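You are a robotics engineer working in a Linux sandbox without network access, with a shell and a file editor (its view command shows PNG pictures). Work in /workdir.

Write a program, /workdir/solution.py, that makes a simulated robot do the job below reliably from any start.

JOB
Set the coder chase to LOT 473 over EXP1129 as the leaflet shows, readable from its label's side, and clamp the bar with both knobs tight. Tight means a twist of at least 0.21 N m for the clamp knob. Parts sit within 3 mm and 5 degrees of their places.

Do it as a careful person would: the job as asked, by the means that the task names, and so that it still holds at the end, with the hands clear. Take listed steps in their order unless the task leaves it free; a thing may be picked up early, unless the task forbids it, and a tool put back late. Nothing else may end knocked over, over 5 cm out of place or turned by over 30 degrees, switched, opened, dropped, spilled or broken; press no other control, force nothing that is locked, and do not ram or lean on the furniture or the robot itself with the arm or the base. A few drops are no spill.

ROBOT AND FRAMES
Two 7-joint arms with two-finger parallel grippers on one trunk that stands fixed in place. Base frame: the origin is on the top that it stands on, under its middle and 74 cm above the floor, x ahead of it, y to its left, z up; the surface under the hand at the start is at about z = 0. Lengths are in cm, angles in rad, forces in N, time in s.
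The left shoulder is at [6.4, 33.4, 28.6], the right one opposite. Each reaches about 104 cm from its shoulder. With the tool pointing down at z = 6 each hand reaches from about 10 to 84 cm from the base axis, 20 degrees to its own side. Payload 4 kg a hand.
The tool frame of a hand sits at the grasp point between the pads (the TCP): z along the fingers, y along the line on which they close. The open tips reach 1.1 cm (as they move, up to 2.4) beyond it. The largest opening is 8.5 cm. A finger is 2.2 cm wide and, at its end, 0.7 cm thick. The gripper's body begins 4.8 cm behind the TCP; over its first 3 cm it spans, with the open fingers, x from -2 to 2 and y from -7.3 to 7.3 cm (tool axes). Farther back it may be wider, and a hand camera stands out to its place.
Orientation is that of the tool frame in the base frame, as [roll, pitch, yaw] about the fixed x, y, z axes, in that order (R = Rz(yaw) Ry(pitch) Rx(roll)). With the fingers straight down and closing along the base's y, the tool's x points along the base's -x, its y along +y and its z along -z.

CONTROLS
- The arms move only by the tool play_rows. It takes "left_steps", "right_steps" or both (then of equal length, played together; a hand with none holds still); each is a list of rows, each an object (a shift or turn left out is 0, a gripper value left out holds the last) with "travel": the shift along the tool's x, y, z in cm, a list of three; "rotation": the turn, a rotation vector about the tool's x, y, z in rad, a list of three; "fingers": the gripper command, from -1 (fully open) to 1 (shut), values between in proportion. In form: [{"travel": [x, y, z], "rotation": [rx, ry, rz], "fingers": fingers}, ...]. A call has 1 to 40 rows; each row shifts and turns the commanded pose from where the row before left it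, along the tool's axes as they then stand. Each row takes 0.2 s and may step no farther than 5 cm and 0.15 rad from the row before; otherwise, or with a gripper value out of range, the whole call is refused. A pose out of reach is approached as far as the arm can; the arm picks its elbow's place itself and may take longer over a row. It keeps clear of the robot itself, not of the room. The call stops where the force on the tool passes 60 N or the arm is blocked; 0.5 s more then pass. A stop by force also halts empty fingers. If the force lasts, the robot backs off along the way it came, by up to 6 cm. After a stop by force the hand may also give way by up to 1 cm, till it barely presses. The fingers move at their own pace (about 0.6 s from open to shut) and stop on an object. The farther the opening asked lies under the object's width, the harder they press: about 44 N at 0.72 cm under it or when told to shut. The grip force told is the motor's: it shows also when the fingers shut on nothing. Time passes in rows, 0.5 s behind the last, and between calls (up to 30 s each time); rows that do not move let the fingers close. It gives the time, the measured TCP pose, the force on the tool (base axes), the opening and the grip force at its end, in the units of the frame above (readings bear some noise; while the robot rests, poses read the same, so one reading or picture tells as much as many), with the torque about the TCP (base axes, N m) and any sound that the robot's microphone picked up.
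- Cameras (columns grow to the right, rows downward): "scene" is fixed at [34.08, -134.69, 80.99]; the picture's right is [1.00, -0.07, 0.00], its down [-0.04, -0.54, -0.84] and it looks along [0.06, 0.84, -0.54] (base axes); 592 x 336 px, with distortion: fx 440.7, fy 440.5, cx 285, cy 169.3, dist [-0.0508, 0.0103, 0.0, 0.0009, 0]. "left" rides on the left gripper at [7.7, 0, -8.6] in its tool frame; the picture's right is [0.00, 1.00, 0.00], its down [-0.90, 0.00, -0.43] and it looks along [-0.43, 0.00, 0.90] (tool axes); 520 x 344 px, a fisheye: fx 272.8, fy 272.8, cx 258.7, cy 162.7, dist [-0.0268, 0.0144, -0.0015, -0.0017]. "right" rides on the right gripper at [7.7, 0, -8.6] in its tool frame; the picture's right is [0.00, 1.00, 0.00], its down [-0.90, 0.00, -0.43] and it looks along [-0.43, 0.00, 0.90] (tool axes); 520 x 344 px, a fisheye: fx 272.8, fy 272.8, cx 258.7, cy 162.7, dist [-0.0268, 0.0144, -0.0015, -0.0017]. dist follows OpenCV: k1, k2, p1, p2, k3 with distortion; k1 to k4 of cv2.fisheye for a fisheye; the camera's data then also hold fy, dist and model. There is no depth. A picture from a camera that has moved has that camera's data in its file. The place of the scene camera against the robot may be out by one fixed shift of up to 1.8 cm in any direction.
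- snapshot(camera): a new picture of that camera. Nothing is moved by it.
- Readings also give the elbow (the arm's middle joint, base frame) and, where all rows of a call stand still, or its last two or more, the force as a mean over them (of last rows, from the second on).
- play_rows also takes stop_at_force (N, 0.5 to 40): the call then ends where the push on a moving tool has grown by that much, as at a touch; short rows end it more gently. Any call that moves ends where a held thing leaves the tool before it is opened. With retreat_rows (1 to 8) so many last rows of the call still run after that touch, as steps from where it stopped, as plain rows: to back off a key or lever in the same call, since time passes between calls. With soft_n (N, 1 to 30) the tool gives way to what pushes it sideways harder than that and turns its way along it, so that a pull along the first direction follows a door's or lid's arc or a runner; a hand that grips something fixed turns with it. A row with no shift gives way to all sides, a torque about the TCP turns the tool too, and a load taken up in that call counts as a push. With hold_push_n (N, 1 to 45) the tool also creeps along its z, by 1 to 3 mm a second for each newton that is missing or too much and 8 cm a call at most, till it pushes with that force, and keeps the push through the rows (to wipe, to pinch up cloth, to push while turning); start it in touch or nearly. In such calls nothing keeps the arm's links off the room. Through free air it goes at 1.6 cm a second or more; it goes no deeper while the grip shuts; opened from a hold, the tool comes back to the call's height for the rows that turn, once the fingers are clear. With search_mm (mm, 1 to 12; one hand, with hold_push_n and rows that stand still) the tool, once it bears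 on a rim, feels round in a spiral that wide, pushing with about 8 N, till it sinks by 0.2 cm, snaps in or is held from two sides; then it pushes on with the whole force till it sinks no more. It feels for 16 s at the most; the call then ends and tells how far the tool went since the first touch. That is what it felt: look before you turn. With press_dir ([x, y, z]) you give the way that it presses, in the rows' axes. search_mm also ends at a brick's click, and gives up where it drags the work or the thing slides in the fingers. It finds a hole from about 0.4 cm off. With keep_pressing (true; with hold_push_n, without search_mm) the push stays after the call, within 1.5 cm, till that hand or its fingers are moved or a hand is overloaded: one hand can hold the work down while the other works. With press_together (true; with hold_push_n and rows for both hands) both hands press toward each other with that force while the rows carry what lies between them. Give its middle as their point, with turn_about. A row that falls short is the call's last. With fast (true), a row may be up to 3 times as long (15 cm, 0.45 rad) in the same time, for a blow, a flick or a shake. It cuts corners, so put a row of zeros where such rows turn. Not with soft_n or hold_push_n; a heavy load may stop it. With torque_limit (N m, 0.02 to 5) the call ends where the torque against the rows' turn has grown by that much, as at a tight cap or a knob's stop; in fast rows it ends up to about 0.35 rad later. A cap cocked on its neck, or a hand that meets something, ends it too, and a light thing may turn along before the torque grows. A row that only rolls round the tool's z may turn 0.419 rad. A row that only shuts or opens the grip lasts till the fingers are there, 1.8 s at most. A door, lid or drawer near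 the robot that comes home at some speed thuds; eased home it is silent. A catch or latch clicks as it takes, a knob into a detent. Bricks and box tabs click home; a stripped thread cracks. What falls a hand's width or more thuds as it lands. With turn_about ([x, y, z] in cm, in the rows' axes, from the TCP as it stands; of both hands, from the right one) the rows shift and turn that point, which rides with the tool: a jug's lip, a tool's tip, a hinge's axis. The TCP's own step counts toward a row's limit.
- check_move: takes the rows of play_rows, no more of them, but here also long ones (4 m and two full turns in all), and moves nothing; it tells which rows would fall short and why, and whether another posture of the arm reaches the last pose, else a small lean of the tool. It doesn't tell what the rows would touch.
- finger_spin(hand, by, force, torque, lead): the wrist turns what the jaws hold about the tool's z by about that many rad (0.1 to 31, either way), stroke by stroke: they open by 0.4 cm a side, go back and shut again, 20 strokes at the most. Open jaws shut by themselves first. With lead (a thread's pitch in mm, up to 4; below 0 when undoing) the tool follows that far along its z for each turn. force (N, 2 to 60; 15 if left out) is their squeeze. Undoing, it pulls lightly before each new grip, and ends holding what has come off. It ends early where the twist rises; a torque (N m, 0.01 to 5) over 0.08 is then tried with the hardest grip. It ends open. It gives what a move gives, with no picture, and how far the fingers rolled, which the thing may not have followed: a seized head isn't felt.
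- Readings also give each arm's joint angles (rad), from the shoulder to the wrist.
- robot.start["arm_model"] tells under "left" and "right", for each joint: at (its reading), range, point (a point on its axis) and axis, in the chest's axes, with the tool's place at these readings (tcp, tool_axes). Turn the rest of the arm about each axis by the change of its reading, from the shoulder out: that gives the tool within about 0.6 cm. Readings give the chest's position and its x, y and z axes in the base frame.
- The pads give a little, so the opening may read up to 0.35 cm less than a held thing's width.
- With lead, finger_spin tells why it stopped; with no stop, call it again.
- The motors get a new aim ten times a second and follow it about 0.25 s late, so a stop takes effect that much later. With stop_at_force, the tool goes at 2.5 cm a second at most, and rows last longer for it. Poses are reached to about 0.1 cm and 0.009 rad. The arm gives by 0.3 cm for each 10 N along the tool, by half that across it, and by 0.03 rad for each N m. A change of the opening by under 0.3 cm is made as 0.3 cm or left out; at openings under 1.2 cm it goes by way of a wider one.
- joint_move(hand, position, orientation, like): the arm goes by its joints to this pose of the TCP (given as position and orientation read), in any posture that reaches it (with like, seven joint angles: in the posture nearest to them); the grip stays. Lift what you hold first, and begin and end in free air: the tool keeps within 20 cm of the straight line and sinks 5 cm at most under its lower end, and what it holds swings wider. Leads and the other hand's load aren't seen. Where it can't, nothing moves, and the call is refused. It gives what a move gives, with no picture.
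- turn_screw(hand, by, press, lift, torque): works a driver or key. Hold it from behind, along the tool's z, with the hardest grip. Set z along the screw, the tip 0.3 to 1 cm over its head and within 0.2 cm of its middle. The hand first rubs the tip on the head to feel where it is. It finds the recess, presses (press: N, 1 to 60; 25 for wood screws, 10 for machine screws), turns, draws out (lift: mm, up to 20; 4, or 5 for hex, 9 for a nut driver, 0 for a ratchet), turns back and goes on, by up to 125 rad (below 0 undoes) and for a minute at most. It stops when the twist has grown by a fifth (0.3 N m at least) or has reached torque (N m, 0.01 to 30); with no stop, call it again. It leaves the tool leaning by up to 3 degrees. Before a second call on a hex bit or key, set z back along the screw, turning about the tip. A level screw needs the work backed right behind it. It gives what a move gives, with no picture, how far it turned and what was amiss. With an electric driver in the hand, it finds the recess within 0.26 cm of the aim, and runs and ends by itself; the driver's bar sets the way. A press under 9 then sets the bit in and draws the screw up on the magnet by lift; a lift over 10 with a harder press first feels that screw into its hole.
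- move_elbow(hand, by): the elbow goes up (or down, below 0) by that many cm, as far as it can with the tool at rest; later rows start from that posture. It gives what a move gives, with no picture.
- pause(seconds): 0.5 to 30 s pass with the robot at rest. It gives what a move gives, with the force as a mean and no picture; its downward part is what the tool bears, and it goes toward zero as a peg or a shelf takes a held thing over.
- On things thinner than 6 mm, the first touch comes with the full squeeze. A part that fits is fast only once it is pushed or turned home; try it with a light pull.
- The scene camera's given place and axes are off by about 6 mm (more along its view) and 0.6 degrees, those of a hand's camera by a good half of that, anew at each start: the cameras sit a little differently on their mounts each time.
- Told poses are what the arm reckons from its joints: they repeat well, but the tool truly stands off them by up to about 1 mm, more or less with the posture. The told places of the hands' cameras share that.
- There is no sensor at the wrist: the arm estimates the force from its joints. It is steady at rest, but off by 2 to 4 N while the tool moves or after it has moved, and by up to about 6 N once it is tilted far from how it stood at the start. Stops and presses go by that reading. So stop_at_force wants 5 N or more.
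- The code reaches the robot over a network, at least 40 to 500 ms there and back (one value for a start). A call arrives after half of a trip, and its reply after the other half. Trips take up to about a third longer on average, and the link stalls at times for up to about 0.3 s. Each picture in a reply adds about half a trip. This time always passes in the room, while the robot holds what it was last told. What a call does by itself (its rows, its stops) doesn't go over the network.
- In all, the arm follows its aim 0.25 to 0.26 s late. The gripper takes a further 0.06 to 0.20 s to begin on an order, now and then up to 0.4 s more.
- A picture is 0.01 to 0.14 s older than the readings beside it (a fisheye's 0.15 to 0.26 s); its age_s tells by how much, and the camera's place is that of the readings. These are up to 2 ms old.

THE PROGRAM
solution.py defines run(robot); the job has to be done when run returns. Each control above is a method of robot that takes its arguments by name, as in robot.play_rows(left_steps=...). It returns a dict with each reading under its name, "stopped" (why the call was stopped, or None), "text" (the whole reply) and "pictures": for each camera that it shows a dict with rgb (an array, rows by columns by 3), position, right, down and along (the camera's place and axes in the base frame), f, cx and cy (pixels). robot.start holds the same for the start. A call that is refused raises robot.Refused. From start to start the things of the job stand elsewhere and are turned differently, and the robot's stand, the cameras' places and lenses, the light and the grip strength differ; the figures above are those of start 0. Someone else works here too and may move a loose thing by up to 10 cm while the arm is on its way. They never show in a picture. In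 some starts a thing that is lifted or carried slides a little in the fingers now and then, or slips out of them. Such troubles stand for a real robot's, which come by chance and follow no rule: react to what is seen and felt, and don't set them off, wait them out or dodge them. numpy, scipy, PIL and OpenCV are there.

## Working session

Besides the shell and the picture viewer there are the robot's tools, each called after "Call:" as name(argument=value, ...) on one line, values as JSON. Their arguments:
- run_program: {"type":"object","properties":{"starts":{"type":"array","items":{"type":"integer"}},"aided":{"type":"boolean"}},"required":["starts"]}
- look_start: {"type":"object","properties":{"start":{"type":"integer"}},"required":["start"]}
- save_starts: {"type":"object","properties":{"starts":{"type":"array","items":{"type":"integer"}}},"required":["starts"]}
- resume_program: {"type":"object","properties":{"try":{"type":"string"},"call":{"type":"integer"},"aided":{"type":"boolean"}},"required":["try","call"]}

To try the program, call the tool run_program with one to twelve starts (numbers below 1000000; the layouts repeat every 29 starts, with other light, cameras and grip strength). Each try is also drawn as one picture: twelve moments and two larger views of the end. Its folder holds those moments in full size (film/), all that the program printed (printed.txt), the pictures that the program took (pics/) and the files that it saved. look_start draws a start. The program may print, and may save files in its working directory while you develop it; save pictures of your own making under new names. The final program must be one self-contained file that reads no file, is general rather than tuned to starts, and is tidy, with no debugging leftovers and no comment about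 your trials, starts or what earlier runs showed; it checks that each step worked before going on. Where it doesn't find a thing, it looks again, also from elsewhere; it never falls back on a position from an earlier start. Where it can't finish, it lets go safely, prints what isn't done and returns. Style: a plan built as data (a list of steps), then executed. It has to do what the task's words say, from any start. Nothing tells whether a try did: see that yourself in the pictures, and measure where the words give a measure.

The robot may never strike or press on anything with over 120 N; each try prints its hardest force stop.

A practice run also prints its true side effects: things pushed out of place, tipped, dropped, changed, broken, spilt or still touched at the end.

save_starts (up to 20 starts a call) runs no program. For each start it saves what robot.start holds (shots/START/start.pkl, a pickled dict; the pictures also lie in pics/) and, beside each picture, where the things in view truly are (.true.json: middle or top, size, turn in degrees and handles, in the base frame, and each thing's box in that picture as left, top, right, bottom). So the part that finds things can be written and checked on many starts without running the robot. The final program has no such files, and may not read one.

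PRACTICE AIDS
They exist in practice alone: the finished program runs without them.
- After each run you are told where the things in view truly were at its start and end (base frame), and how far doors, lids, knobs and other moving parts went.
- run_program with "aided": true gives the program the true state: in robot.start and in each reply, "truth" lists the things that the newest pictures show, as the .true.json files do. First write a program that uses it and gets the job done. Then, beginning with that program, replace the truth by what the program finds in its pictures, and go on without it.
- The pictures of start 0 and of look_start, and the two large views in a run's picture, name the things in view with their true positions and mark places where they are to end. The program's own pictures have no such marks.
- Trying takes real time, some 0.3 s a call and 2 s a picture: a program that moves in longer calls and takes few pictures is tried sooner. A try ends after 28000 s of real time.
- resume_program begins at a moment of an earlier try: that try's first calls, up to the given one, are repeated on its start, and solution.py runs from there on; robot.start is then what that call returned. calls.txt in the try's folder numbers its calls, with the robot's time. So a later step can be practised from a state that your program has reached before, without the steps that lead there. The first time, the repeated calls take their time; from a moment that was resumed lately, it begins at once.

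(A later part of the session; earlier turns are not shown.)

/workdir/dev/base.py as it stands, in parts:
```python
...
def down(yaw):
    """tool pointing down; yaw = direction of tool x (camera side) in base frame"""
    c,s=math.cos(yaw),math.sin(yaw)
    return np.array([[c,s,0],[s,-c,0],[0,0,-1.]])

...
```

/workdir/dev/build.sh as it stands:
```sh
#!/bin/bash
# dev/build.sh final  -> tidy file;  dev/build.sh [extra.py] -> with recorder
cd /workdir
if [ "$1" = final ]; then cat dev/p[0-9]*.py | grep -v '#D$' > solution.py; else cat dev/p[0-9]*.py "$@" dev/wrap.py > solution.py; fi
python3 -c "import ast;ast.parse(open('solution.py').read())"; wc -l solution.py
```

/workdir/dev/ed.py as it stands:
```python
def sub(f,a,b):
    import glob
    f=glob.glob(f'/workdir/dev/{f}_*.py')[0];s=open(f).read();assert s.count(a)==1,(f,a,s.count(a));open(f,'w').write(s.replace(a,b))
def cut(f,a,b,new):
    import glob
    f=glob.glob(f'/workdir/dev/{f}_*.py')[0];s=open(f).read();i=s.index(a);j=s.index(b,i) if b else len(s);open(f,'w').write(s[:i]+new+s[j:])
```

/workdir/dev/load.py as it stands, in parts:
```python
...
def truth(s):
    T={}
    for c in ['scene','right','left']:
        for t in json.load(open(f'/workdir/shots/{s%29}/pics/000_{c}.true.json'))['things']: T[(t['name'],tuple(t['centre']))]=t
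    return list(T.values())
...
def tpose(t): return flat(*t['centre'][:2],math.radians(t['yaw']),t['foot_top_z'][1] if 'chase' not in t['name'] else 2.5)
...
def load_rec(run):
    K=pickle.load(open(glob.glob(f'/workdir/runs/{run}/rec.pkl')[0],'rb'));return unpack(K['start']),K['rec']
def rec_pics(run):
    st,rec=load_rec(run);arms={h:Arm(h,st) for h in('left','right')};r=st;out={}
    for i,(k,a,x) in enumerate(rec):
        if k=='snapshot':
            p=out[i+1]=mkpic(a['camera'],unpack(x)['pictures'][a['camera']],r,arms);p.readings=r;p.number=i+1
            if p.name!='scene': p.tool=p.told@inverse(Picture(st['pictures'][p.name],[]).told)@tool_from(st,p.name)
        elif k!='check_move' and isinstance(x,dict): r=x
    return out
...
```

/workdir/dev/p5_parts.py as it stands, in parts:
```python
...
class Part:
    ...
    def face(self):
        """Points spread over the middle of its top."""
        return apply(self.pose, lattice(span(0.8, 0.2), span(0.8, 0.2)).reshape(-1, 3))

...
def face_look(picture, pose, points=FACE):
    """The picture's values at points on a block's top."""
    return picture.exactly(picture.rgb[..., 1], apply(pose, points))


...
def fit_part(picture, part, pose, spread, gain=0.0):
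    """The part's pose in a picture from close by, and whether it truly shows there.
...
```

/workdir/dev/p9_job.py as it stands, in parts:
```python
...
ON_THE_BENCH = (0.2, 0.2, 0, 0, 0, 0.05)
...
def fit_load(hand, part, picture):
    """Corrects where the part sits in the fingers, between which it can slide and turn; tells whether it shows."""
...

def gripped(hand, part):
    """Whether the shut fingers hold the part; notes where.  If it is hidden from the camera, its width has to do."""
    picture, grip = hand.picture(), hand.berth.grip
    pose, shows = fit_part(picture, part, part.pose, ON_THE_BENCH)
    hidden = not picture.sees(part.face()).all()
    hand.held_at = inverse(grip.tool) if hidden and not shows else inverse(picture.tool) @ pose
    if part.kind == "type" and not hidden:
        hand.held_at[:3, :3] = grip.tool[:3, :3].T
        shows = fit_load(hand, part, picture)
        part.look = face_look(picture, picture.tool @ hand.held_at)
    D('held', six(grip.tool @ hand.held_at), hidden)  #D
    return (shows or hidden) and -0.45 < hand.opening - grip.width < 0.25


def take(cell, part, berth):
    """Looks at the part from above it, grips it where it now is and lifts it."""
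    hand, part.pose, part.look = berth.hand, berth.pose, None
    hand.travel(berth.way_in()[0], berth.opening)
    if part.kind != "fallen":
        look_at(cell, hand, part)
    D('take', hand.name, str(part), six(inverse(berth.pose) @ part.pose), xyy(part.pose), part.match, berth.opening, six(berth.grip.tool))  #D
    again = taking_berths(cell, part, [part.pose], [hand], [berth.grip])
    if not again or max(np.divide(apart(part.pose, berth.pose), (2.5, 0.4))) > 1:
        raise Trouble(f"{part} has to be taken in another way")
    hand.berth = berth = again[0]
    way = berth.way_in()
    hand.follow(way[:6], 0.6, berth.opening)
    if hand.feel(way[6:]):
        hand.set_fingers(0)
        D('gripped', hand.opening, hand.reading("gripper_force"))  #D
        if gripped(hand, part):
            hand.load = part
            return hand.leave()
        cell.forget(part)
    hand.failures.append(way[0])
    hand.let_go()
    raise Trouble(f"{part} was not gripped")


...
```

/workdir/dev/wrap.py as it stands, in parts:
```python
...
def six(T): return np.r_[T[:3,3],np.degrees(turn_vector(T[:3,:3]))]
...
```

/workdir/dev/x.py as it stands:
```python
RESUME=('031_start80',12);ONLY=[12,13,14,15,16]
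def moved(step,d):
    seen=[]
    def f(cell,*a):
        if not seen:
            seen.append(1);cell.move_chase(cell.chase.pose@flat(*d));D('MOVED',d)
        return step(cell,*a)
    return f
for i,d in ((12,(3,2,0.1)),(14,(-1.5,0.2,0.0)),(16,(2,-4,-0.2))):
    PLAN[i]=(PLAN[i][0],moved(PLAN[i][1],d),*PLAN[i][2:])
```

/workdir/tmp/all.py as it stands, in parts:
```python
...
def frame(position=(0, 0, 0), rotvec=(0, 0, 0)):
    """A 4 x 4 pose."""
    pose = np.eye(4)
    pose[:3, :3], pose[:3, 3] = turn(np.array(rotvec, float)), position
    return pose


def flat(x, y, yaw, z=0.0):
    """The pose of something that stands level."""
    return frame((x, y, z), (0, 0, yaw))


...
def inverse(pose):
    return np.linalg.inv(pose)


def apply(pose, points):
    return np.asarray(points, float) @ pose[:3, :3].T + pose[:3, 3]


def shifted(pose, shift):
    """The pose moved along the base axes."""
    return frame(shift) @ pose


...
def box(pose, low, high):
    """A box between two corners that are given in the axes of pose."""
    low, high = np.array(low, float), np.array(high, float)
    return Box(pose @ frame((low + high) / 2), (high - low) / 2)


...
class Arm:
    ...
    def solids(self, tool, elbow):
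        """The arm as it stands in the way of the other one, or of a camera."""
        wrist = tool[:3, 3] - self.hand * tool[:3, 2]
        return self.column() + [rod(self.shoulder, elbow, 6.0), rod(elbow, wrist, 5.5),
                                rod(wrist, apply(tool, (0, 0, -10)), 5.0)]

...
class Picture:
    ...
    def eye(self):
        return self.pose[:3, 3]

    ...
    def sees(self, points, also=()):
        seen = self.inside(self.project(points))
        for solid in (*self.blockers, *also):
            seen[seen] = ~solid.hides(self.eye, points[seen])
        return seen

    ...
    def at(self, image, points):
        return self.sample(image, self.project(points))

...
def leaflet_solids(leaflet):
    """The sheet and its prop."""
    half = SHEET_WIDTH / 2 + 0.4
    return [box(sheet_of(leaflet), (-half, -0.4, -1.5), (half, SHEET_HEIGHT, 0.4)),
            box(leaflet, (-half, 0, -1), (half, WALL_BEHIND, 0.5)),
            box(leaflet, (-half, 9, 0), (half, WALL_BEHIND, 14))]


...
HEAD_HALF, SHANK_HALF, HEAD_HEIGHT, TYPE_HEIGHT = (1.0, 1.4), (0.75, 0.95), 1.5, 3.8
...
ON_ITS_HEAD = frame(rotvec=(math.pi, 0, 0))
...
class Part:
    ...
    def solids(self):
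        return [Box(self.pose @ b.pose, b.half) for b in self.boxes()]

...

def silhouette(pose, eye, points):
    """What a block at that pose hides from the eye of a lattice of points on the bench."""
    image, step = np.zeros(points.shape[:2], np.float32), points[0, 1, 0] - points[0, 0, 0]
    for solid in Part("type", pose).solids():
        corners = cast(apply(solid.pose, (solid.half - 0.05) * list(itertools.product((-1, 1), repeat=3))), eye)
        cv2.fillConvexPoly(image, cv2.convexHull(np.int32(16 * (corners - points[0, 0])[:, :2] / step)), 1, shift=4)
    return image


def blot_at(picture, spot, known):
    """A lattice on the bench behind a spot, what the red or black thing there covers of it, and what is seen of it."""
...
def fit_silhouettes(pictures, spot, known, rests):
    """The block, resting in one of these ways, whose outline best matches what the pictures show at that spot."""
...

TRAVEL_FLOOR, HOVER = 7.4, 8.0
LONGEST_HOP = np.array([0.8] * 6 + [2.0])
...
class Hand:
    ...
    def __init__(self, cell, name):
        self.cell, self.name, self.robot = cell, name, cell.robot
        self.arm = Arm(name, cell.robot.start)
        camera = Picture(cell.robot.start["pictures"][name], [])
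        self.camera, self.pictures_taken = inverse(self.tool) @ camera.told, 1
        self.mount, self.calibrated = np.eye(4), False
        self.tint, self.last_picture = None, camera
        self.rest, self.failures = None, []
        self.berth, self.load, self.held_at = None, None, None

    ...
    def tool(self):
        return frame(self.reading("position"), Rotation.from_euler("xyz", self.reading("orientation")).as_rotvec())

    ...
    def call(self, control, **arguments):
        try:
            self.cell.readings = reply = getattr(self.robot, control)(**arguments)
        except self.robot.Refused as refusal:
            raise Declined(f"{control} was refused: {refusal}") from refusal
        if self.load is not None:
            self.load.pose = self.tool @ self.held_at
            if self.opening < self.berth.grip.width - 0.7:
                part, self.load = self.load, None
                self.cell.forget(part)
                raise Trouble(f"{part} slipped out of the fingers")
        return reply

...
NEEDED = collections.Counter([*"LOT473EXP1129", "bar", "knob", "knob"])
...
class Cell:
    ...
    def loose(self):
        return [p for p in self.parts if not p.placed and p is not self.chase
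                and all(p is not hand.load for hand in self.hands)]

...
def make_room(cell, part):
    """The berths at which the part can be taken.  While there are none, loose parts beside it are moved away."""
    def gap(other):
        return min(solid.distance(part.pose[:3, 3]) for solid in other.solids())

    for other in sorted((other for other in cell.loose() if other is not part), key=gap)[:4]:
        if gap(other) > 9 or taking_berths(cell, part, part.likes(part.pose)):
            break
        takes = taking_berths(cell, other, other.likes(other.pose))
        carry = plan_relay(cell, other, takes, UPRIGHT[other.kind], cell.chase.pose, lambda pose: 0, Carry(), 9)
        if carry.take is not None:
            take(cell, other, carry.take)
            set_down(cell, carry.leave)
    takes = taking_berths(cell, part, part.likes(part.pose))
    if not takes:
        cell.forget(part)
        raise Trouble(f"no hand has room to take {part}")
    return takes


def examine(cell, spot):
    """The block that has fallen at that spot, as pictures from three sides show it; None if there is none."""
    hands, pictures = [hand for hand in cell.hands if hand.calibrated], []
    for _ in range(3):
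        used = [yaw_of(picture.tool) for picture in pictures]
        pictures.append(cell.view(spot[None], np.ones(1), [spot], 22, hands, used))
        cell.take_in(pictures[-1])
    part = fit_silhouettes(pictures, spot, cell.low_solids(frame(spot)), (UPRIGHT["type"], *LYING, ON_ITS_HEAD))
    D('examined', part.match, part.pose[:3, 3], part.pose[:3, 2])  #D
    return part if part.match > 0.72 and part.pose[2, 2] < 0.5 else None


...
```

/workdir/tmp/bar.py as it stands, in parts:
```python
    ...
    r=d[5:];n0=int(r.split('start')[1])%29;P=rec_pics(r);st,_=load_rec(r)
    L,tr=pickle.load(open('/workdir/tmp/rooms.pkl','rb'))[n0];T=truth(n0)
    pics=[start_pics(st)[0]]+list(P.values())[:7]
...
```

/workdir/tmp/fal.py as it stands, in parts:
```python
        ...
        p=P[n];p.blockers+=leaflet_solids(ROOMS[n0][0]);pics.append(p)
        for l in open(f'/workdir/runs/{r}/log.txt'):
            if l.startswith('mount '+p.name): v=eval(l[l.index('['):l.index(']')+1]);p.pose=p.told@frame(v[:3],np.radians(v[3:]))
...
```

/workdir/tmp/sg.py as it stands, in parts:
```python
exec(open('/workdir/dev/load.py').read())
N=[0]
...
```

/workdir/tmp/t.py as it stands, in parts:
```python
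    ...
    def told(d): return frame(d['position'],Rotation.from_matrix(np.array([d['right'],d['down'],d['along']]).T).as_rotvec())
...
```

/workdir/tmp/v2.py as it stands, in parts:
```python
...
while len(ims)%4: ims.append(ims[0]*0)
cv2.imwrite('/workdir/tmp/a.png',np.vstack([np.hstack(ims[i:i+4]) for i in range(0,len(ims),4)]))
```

```bash
cd /workdir; cat > tmp/fal2.py <<'EOF'
exec(open('/workdir/dev/load.py').read())
import re,multiprocessing as mp
def D(*a): pass
ROOMS=pickle.load(open('/workdir/tmp/rooms.pkl','rb'))
def lying(across,tilt):
    t=tilt*math.atan2(HEAD_HALF[across]-SHANK_HALF[across],TYPE_HEIGHT-HEAD_HEIGHT)
    return frame(rotvec=(math.pi/2-t,0,0))@flat(0,0,(1-across)*math.pi/2)
def rests(tilt):
    out=[]
    for a in (1,0):
        R=lying(a,tilt);low=min(apply(R@s.pose,s.half*list(itertools.product((-1,1),repeat=3)))[:,2].min() for s in Part('type',np.eye(4)).solids())
        c=apply(R,(0,0,-1.9));out.append(shifted(R,(-c[0],-c[1],-low)))
    return out
def episodes(r):
    snaps=[];E=[]
    for l in open(f'/workdir/runs/{r}/log.txt'):
        if ' snap ' in l: snaps.append(int(l.split()[1]))
        if l.startswith('  silhouette'): xy=eval(l[l.index('['):l.index(']')+1])
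        if l.startswith('examined'): E.append([snaps[-3:],xy,None])
        if l.startswith('gripped') and E and E[-1][2] is None: E[-1][2]=l.split()[1]
    return E
def job(r):
    P=rec_pics(r);n0=int(r.split('start')[1])%29;out=[];ims=[]
    known=[box(t,(-7.9,-5.7,-.4),(7.9,5.7,2.7)) for t in ROOMS[n0][1]]+[s for t in truth(n0) if 'type' not in t['name'] for s in Part(t['name'].split()[-1],tpose(t)).solids()]
    for ns,xy,w in episodes(r)[:3]:
        spot=np.array([*xy,1.5]);pics=[]
        for n in ns:
            p=P[n];p.blockers+=leaflet_solids(ROOMS[n0][0]);pics.append(p)
            for l in open(f'/workdir/runs/{r}/log.txt'):
                if l.startswith('mount '+p.name): v=eval(l[l.index('['):l.index(']')+1]);p.pose=p.told@frame(v[:3],np.radians(v[3:]))
        s=f'{r[4:]} {ns[0]} w={w}'
        for tilt in (0,1):
            fs=[fit_silhouettes(pics,spot,known,[x]) for x in (*rests(tilt),ON_ITS_HEAD)]
            f=max(fs,key=lambda f:f.match)
            s+=' | '+' '.join(f'{x.match:.3f}' for x in fs)+f' {(f.pose@frame((0,0,-1.9)))[:2,3].round(1)} {math.degrees(math.atan2(f.pose[1,2],f.pose[0,2])):.0f}'
        out.append(s)
        for p in pics:
            pts,blot,seen=blot_at(p,spot,known);cov=silhouette(f.pose,p.eye,pts)
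            ims.append(np.vstack([p.at(p.rgb,pts)[...,::-1]*1.5,np.dstack([blot*255,cov*255,~seen*120])]).clip(0,255).astype(np.uint8))
    return out,ims
R=sys.argv[1:] or "029_start62 029_start67 031_start80 031_start91 034_start110 034_start111 034_start112 034_start115 034_start119".split()
with mp.Pool(4) as pool: res=pool.map(job,R)
for o,_ in res: print('\n'.join(o))
ims=[i for _,I in res for i in I[:3]]
while len(ims)%9: ims.append(ims[0]*0)
cv2.imwrite('/workdir/tmp/a.png',np.vstack([np.hstack(ims[i:i+9]) for i in range(0,len(ims),9)]))
EOF
nproc; time python3 tmp/fal2.py
```

```text
2
start62 179 w=2.01 | 0.696 0.828 0.612 [ 52.8 -56.6] 44 | 0.710 0.820 0.612 [ 52.9 -56.6] 45
start62 205 w=2.81 | 0.687 0.789 0.564 [ 53.3 -62.1] 45 | 0.701 0.792 0.564 [ 53.2 -62.1] 44
start67 172 w=2.04 | 0.679 0.696 0.733 [ 4.4 18.6] -126 | 0.695 0.700 0.733 [ 4.4 18.6] -126
start67 201 w=2.79 | 0.711 0.873 0.615 [-3.9 13. ] -180 | 0.708 0.866 0.615 [-3.9 13. ] -180
start80 229 w=2.01 | 0.708 0.856 0.663 [ 0.8 -9.6] 32 | 0.724 0.868 0.663 [ 0.8 -9.5] 32
start80 265 w=2.81 | 0.631 0.782 0.581 [ -0.8 -14. ] 0 | 0.643 0.785 0.581 [ -0.8 -14. ] -1
start91 100 w=2.04 | 0.801 0.808 0.651 [ 37.5 -58.1] 165 | 0.774 0.801 0.651 [ 37.5 -58.1] 165
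start91 120 w=2.04 | 0.808 0.797 0.674 [ 37.5 -58.1] 164 | 0.773 0.790 0.674 [ 37.6 -57.9] 163
start91 146 w=2.08 | 0.860 0.804 0.687 [ 35.1 -59.1] -134 | 0.824 0.798 0.687 [ 35.1 -59.1] -135
start110 362 w=2.0 | 0.697 0.853 0.635 [ 24.5 -30.4] -127 | 0.711 0.856 0.635 [ 24.5 -30.5] -126
start110 398 w=2.81 | 0.698 0.839 0.632 [ 20.  -29.3] -47 | 0.720 0.845 0.632 [ 20.1 -29.2] -47
start111 199 w=2.09 | 0.729 0.696 0.601 [ 5.4 21.6] 95 | 0.747 0.705 0.601 [ 5.5 21.6] 97
start111 231 w=2.09 | 0.794 0.776 0.649 [-3.8 22.2] 131 | 0.821 0.782 0.649 [-3.8 22.3] 136
start112 138 w=4.29 | 0.832 0.835 0.707 [ 57.6 -52. ] 38 | 0.835 0.834 0.707 [ 57.6 -52.2] 34
start112 158 w=4.33 | 0.836 0.855 0.707 [ 57.6 -52.1] 41 | 0.831 0.842 0.707 [ 57.6 -52.1] 41
start112 179 w=4.29 | 0.832 0.847 0.695 [ 57.5 -52. ] 37 | 0.842 0.845 0.695 [ 57.6 -52. ] 39
start115 229 w=2.8 | 0.694 0.839 0.596 [69.  47.1] -4 | 0.728 0.854 0.596 [69.1 47.1] -3
start115 255 w=2.8 | 0.669 0.821 0.626 [71.1 46.1] -136 | 0.689 0.823 0.626 [71.1 46.1] -136
start119 241 w=2.83 | 0.683 0.797 0.621 [23.8 -3.4] 76 | 0.694 0.792 0.621 [23.8 -3.4] 77
real	0m34.550s
user	1m5.842s
sys	0m1.892s
```

View /workdir/tmp/a.png

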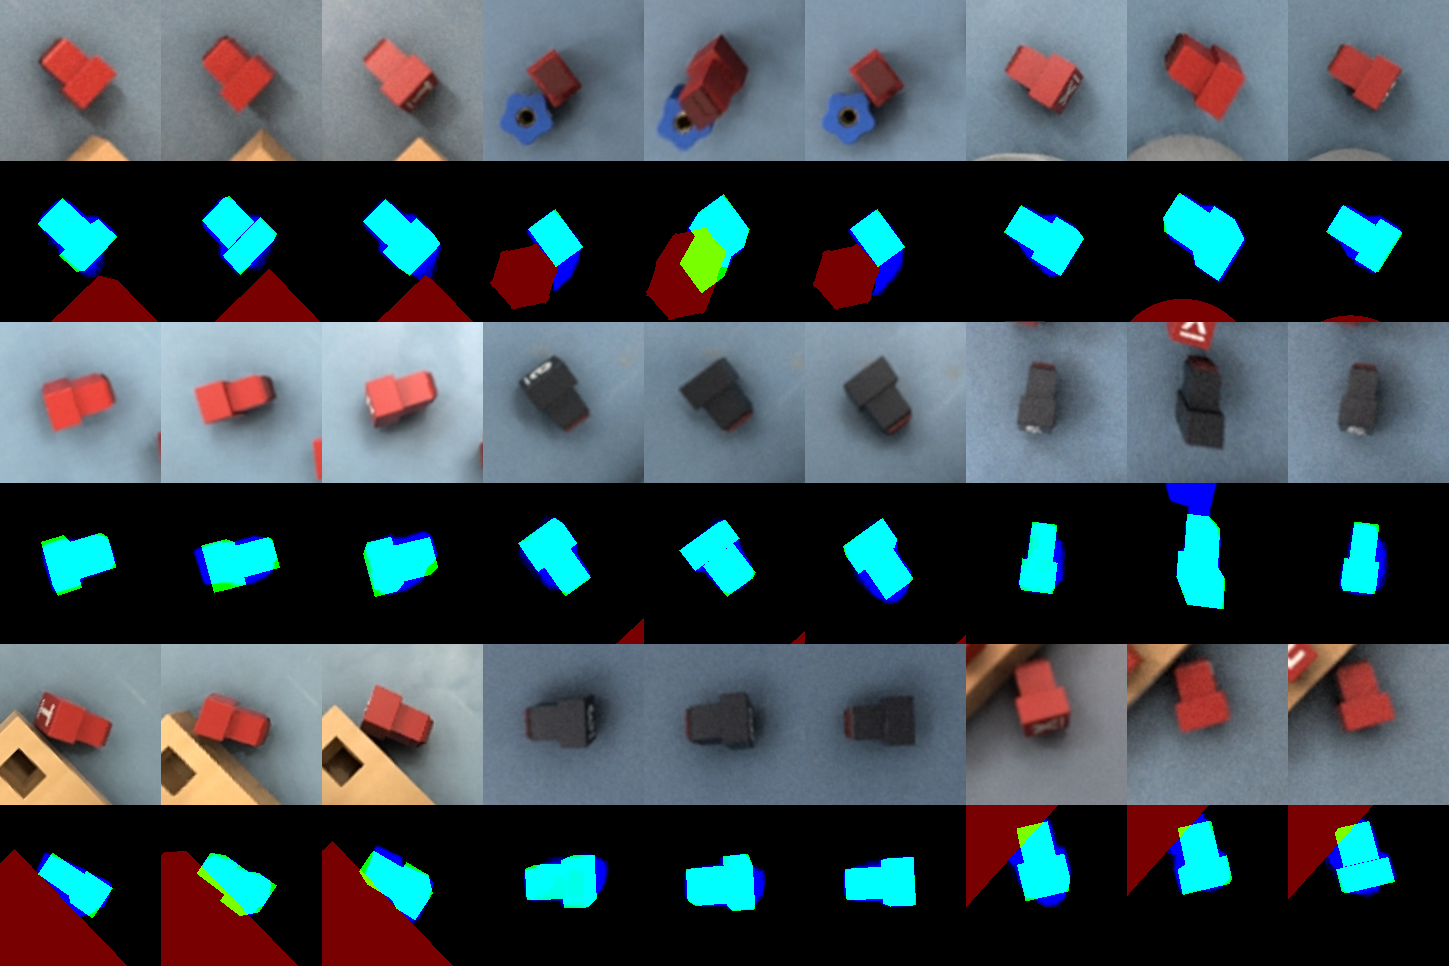

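```bash
cd /workdir; cat > tmp/e.py <<'EOF'
exec(open('/workdir/dev/ed.py').read())
sub('p6','self.berth, self.load, self.held_at = None, None, None','self.berth, self.load, self.held_at, self.held_width = None, None, None, None')
sub('p6','if self.opening < self.berth.grip.width - 0.7:','if self.opening < max(self.held_width - 1.0, 0.8):')
cut('p9','def gripped(','def take(','''def gripped(hand, part):
    """Whether the shut fingers hold the part; notes where.  If it is hidden from the camera, its width has to do.

    Any hold on a fallen block will do, since that is looked at again after it is set down.
    """
    picture, grip = hand.picture(), hand.berth.grip
    hand.held_at, hand.held_width = inverse(grip.tool), hand.opening
    if part.kind == "fallen":
        return hand.opening > 1.2
    pose, shows = fit_part(picture, part, part.pose, ON_THE_BENCH)
    hidden = not picture.sees(part.face()).all()
    if shows or not hidden:
        hand.held_at = inverse(picture.tool) @ pose
    if part.kind == "type" and not hidden:
        hand.held_at[:3, :3] = grip.tool[:3, :3].T
        shows = fit_load(hand, part, picture)
        part.look = face_look(picture, picture.tool @ hand.held_at)
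    D('held', six(grip.tool @ hand.held_at), hidden)  #D
    return (shows or hidden) and -0.45 < hand.opening - grip.width < 0.25


''')
EOF
python3 tmp/e.py; grep -n "fallen" dev/p9_job.py dev/p5_parts.py | cut -c1-160; grep -n "===== 3" runs/034_start112/log.txt; sed -n '119,122p' runs/034_start112/calls.txt
```

```text
dev/p9_job.py:43:    Any hold on a fallen block will do, since that is looked at again after it is set down.
dev/p9_job.py:47:    if part.kind == "fallen":
dev/p9_job.py:65:    if part.kind != "fallen":
dev/p9_job.py:123:    """The block that has fallen at that spot, as pictures from three sides show it; None if there is none."""
dev/p9_job.py:135:    """A loose part of that kind.  If none is known it is looked for, and fallen blocks are stood up to be read."""
dev/p9_job.py:141:                for spot in find_fallen(picture, cell.low_solids(picture.pose, reach=90))
dev/p9_job.py:151:        fallen, cell.pictures = examine(cell, found[0]), []
dev/p9_job.py:152:        if fallen is None:
dev/p9_job.py:155:            cell.parts.append(fallen)
dev/p9_job.py:157:                carry = plan_righting(cell, fallen, make_room(cell, fallen))
dev/p9_job.py:159:                cell.forget(fallen)
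dev/p9_job.py:160:            take(cell, fallen, carry.take)
dev/p9_job.py:162:            cell.last_seen[sign] = fallen.pose
dev/p5_parts.py:13:# How the parts rest on a spot of the bench.  A block that is not upright counts as a part of the kind "fallen".
dev/p5_parts.py:54:        return "the fallen block" if self.kind == "fallen" else f"the {self.kind} {self.sign}".strip()
dev/p5_parts.py:58:        count = {"type": 1, "fallen": 2, "bar": 2, "knob": 12}[self.kind]
dev/p5_parts.py:64:        if self.kind in ("type", "fallen"):
dev/p5_parts.py:83:        if self.kind in ("type", "fallen"):
dev/p5_parts.py:259:            fits.append(Part("fallen", flat(*fit.x) @ rest, match=1 - fit.fun))
dev/p5_parts.py:264:def find_fallen(picture, known):
dev/p5_parts.py:265:    """Where blocks may have fallen: red or black blots of about that shape on the bench, beside the known solids."""
dev/p5_parts.py:390:    if part.kind == "fallen":
137:===== 3 set T in line 1 281.4 call 121
119 279.6 s check_move
120 281.4 s play_rows
121 281.8 s snapshot
122 284.3 s play_rows
```

```bash
cd /workdir; python3 - <<'EOF'
exec(open('/workdir/dev/load.py').read())
for r,n in(('029_start67',166),('030_start66',148),('030_start72',226)):
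    st,rec=load_rec(r);x=rec[n-1][2];print(x['stopped'][:200],x['left_gripper_width'],x['right_gripper_width'])
EOF
cat > tmp/e.py <<'EOF'
exec(open('/workdir/dev/ed.py').read())
sub('p6','self.berth, self.load, self.held_at, self.held_width = None, None, None, None','self.berth, self.load, self.held_at = None, None, None')
sub('p6','if self.opening < max(self.held_width - 1.0, 0.8):','if self.opening < EMPTY or "left the tool" in (reply["stopped"] or ""):')
sub('p6','TRAVEL_FLOOR, HOVER = 7.4, 8.0','TRAVEL_FLOOR, HOVER, EMPTY = 7.4, 8.0, 1.1')
cut('p9','def gripped(','def take(','''def gripped(hand, part):
    """Whether the shut fingers hold the part; notes where.  If it is hidden from the camera, its width has to do.

    Any hold on a fallen block will do, since that is looked at again after it is set down.
    """
    grip = hand.berth.grip
    hand.held_at = inverse(grip.tool)
    if part.kind == "fallen":
        return hand.opening > EMPTY
    picture = hand.picture()
    pose, shows = fit_part(picture, part, part.pose, ON_THE_BENCH)
    hidden = not picture.sees(part.face()).all()
    if shows or not hidden:
        hand.held_at = inverse(picture.tool) @ pose
    if part.kind == "type" and not hidden:
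        hand.held_at[:3, :3] = grip.tool[:3, :3].T
        shows = fit_load(hand, part, picture)
        part.look = face_look(picture, picture.tool @ hand.held_at)
    D('held', six(grip.tool @ hand.held_at), hidden)  #D
    return (shows or hidden) and -0.45 < hand.opening - grip.width < 0.25


''')
EOF
python3 tmp/e.py; sed -n '126,132p' runs/034_start112/calls.txt;  echo "RESUME=('034_start112',3);ONLY=[3]" > dev/x.py; dev/build.sh dev/x.py
```

```text
stopped in row 5 (right hand): the held thing left the tool; the commanded pose is now the measured one 2.79 0.0
stopped in row 5 (right hand): the held thing left the tool; the commanded pose is now the measured one 8.51 0.0
stopped (left hand): the held thing left the tool; the commanded pose is now the measured one 0.0 3.59
126 289.8 s check_move
127 291.1 s play_rows
128 294.3 s play_rows
129 295.7 s play_rows
130 296.0 s snapshot
131 297.6 s play_rows
132 297.9 s check_move
2246 solution.py
```

Call:
resume_program(try="034_start112", call=121)

```text
start 112: the program ran to its end; ended at 485 s after 92 calls; force stops 0; side effects: none; picture: runs/035_start112/film.png
truly, at the start (base frame, cm): coder chase middle [32.9, -26.1, 3.4], turned -45.0 degrees; letter l type block middle [67.3, -40.9, 1.9], turned -32.0 degrees; letter o type block middle [27.4, 9.4, 1.9], turned -57.0 degrees; letter t type block middle [58.0, -59.2, 1.9], turned -111.0 degrees; four type block middle [20.8, -28.7, 1.9], turned 163.0 degrees; seven type block middle [65.5, -31.7, 1.9], turned 43.0 degrees; three type block middle [34.4, -42.4, 1.9], turned 175.0 degrees; letter e type block middle [49.9, -15.6, 1.9], turned 43.0 degrees; letter x type block middle [33.0, -9.0, 1.9], turned -145.0 degrees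; letter p type block middle [58.2, -26.5, 1.9], turned -51.0 degrees; one type block middle [27.8, 3.5, 1.9], turned -129.0 degrees; one type block middle [33.1, -51.2, 1.9], turned -172.0 degrees; two type block middle [3.4, -17.8, 1.9], turned -95.0 degrees; nine type block middle [68.4, -56.0, 1.9], turned 5.0 degrees; clamp bar middle [43.6, -19.6, 0.5], turned -45.0 degrees; clamp knob middle [28.2, -3.4, 1.0], turned 175.0 degrees
truly, at the end (base frame, cm): coder chase middle [32.9, -26.1, 3.4], turned -45.0 degrees; letter l type block middle [30.0, -19.5, 2.3], turned -45.0 degrees; letter o type block middle [31.6, -21.1, 2.3], turned -45.0 degrees; letter t type block middle [33.2, -22.7, 2.3], turned -45.0 degrees; four type block middle [20.8, -28.7, 1.9], turned 163.0 degrees; seven type block middle [65.5, -31.7, 1.9], turned 43.0 degrees; three type block middle [34.4, -42.4, 1.9], turned 175.0 degrees; letter e type block middle [49.9, -15.6, 1.9], turned 43.0 degrees; letter x type block middle [33.0, -9.0, 1.9], turned -145.0 degrees; letter p type block middle [58.2, -26.5, 1.9], turned -51.0 degrees; one type block middle [27.8, 3.5, 1.9], turned -129.0 degrees; one type block middle [33.1, -51.2, 1.9], turned -172.0 degrees; two type block middle [3.4, -17.8, 1.9], turned -95.0 degrees; nine type block middle [68.4, -56.0, 1.9], turned 5.0 degrees; clamp bar middle [43.6, -19.6, 0.5], turned -45.0 degrees; clamp knob middle [28.2, -3.4, 1.0], turned 175.0 degrees
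set T in line 1: the type T was not gripped
The chase is set and clamped.
```

```bash
cd /workdir; cat > tmp/e.py <<'EOF'
exec(open('/workdir/dev/ed.py').read())
sub('p9','''    for other in sorted((other for other in cell.loose() if other is not part), key=gap)[:4]:''','''    others = [other for other in cell.loose() if other is not part and (other.sign or other.kind) in NEEDED]
    for other in sorted(others, key=gap)[:4]:''')
sub('p9','While there are none, loose parts beside it are moved away.','While there are none, other parts of the job are moved away.')
EOF
python3 tmp/e.py; dev/build.sh
```

```text
2246 solution.py
```

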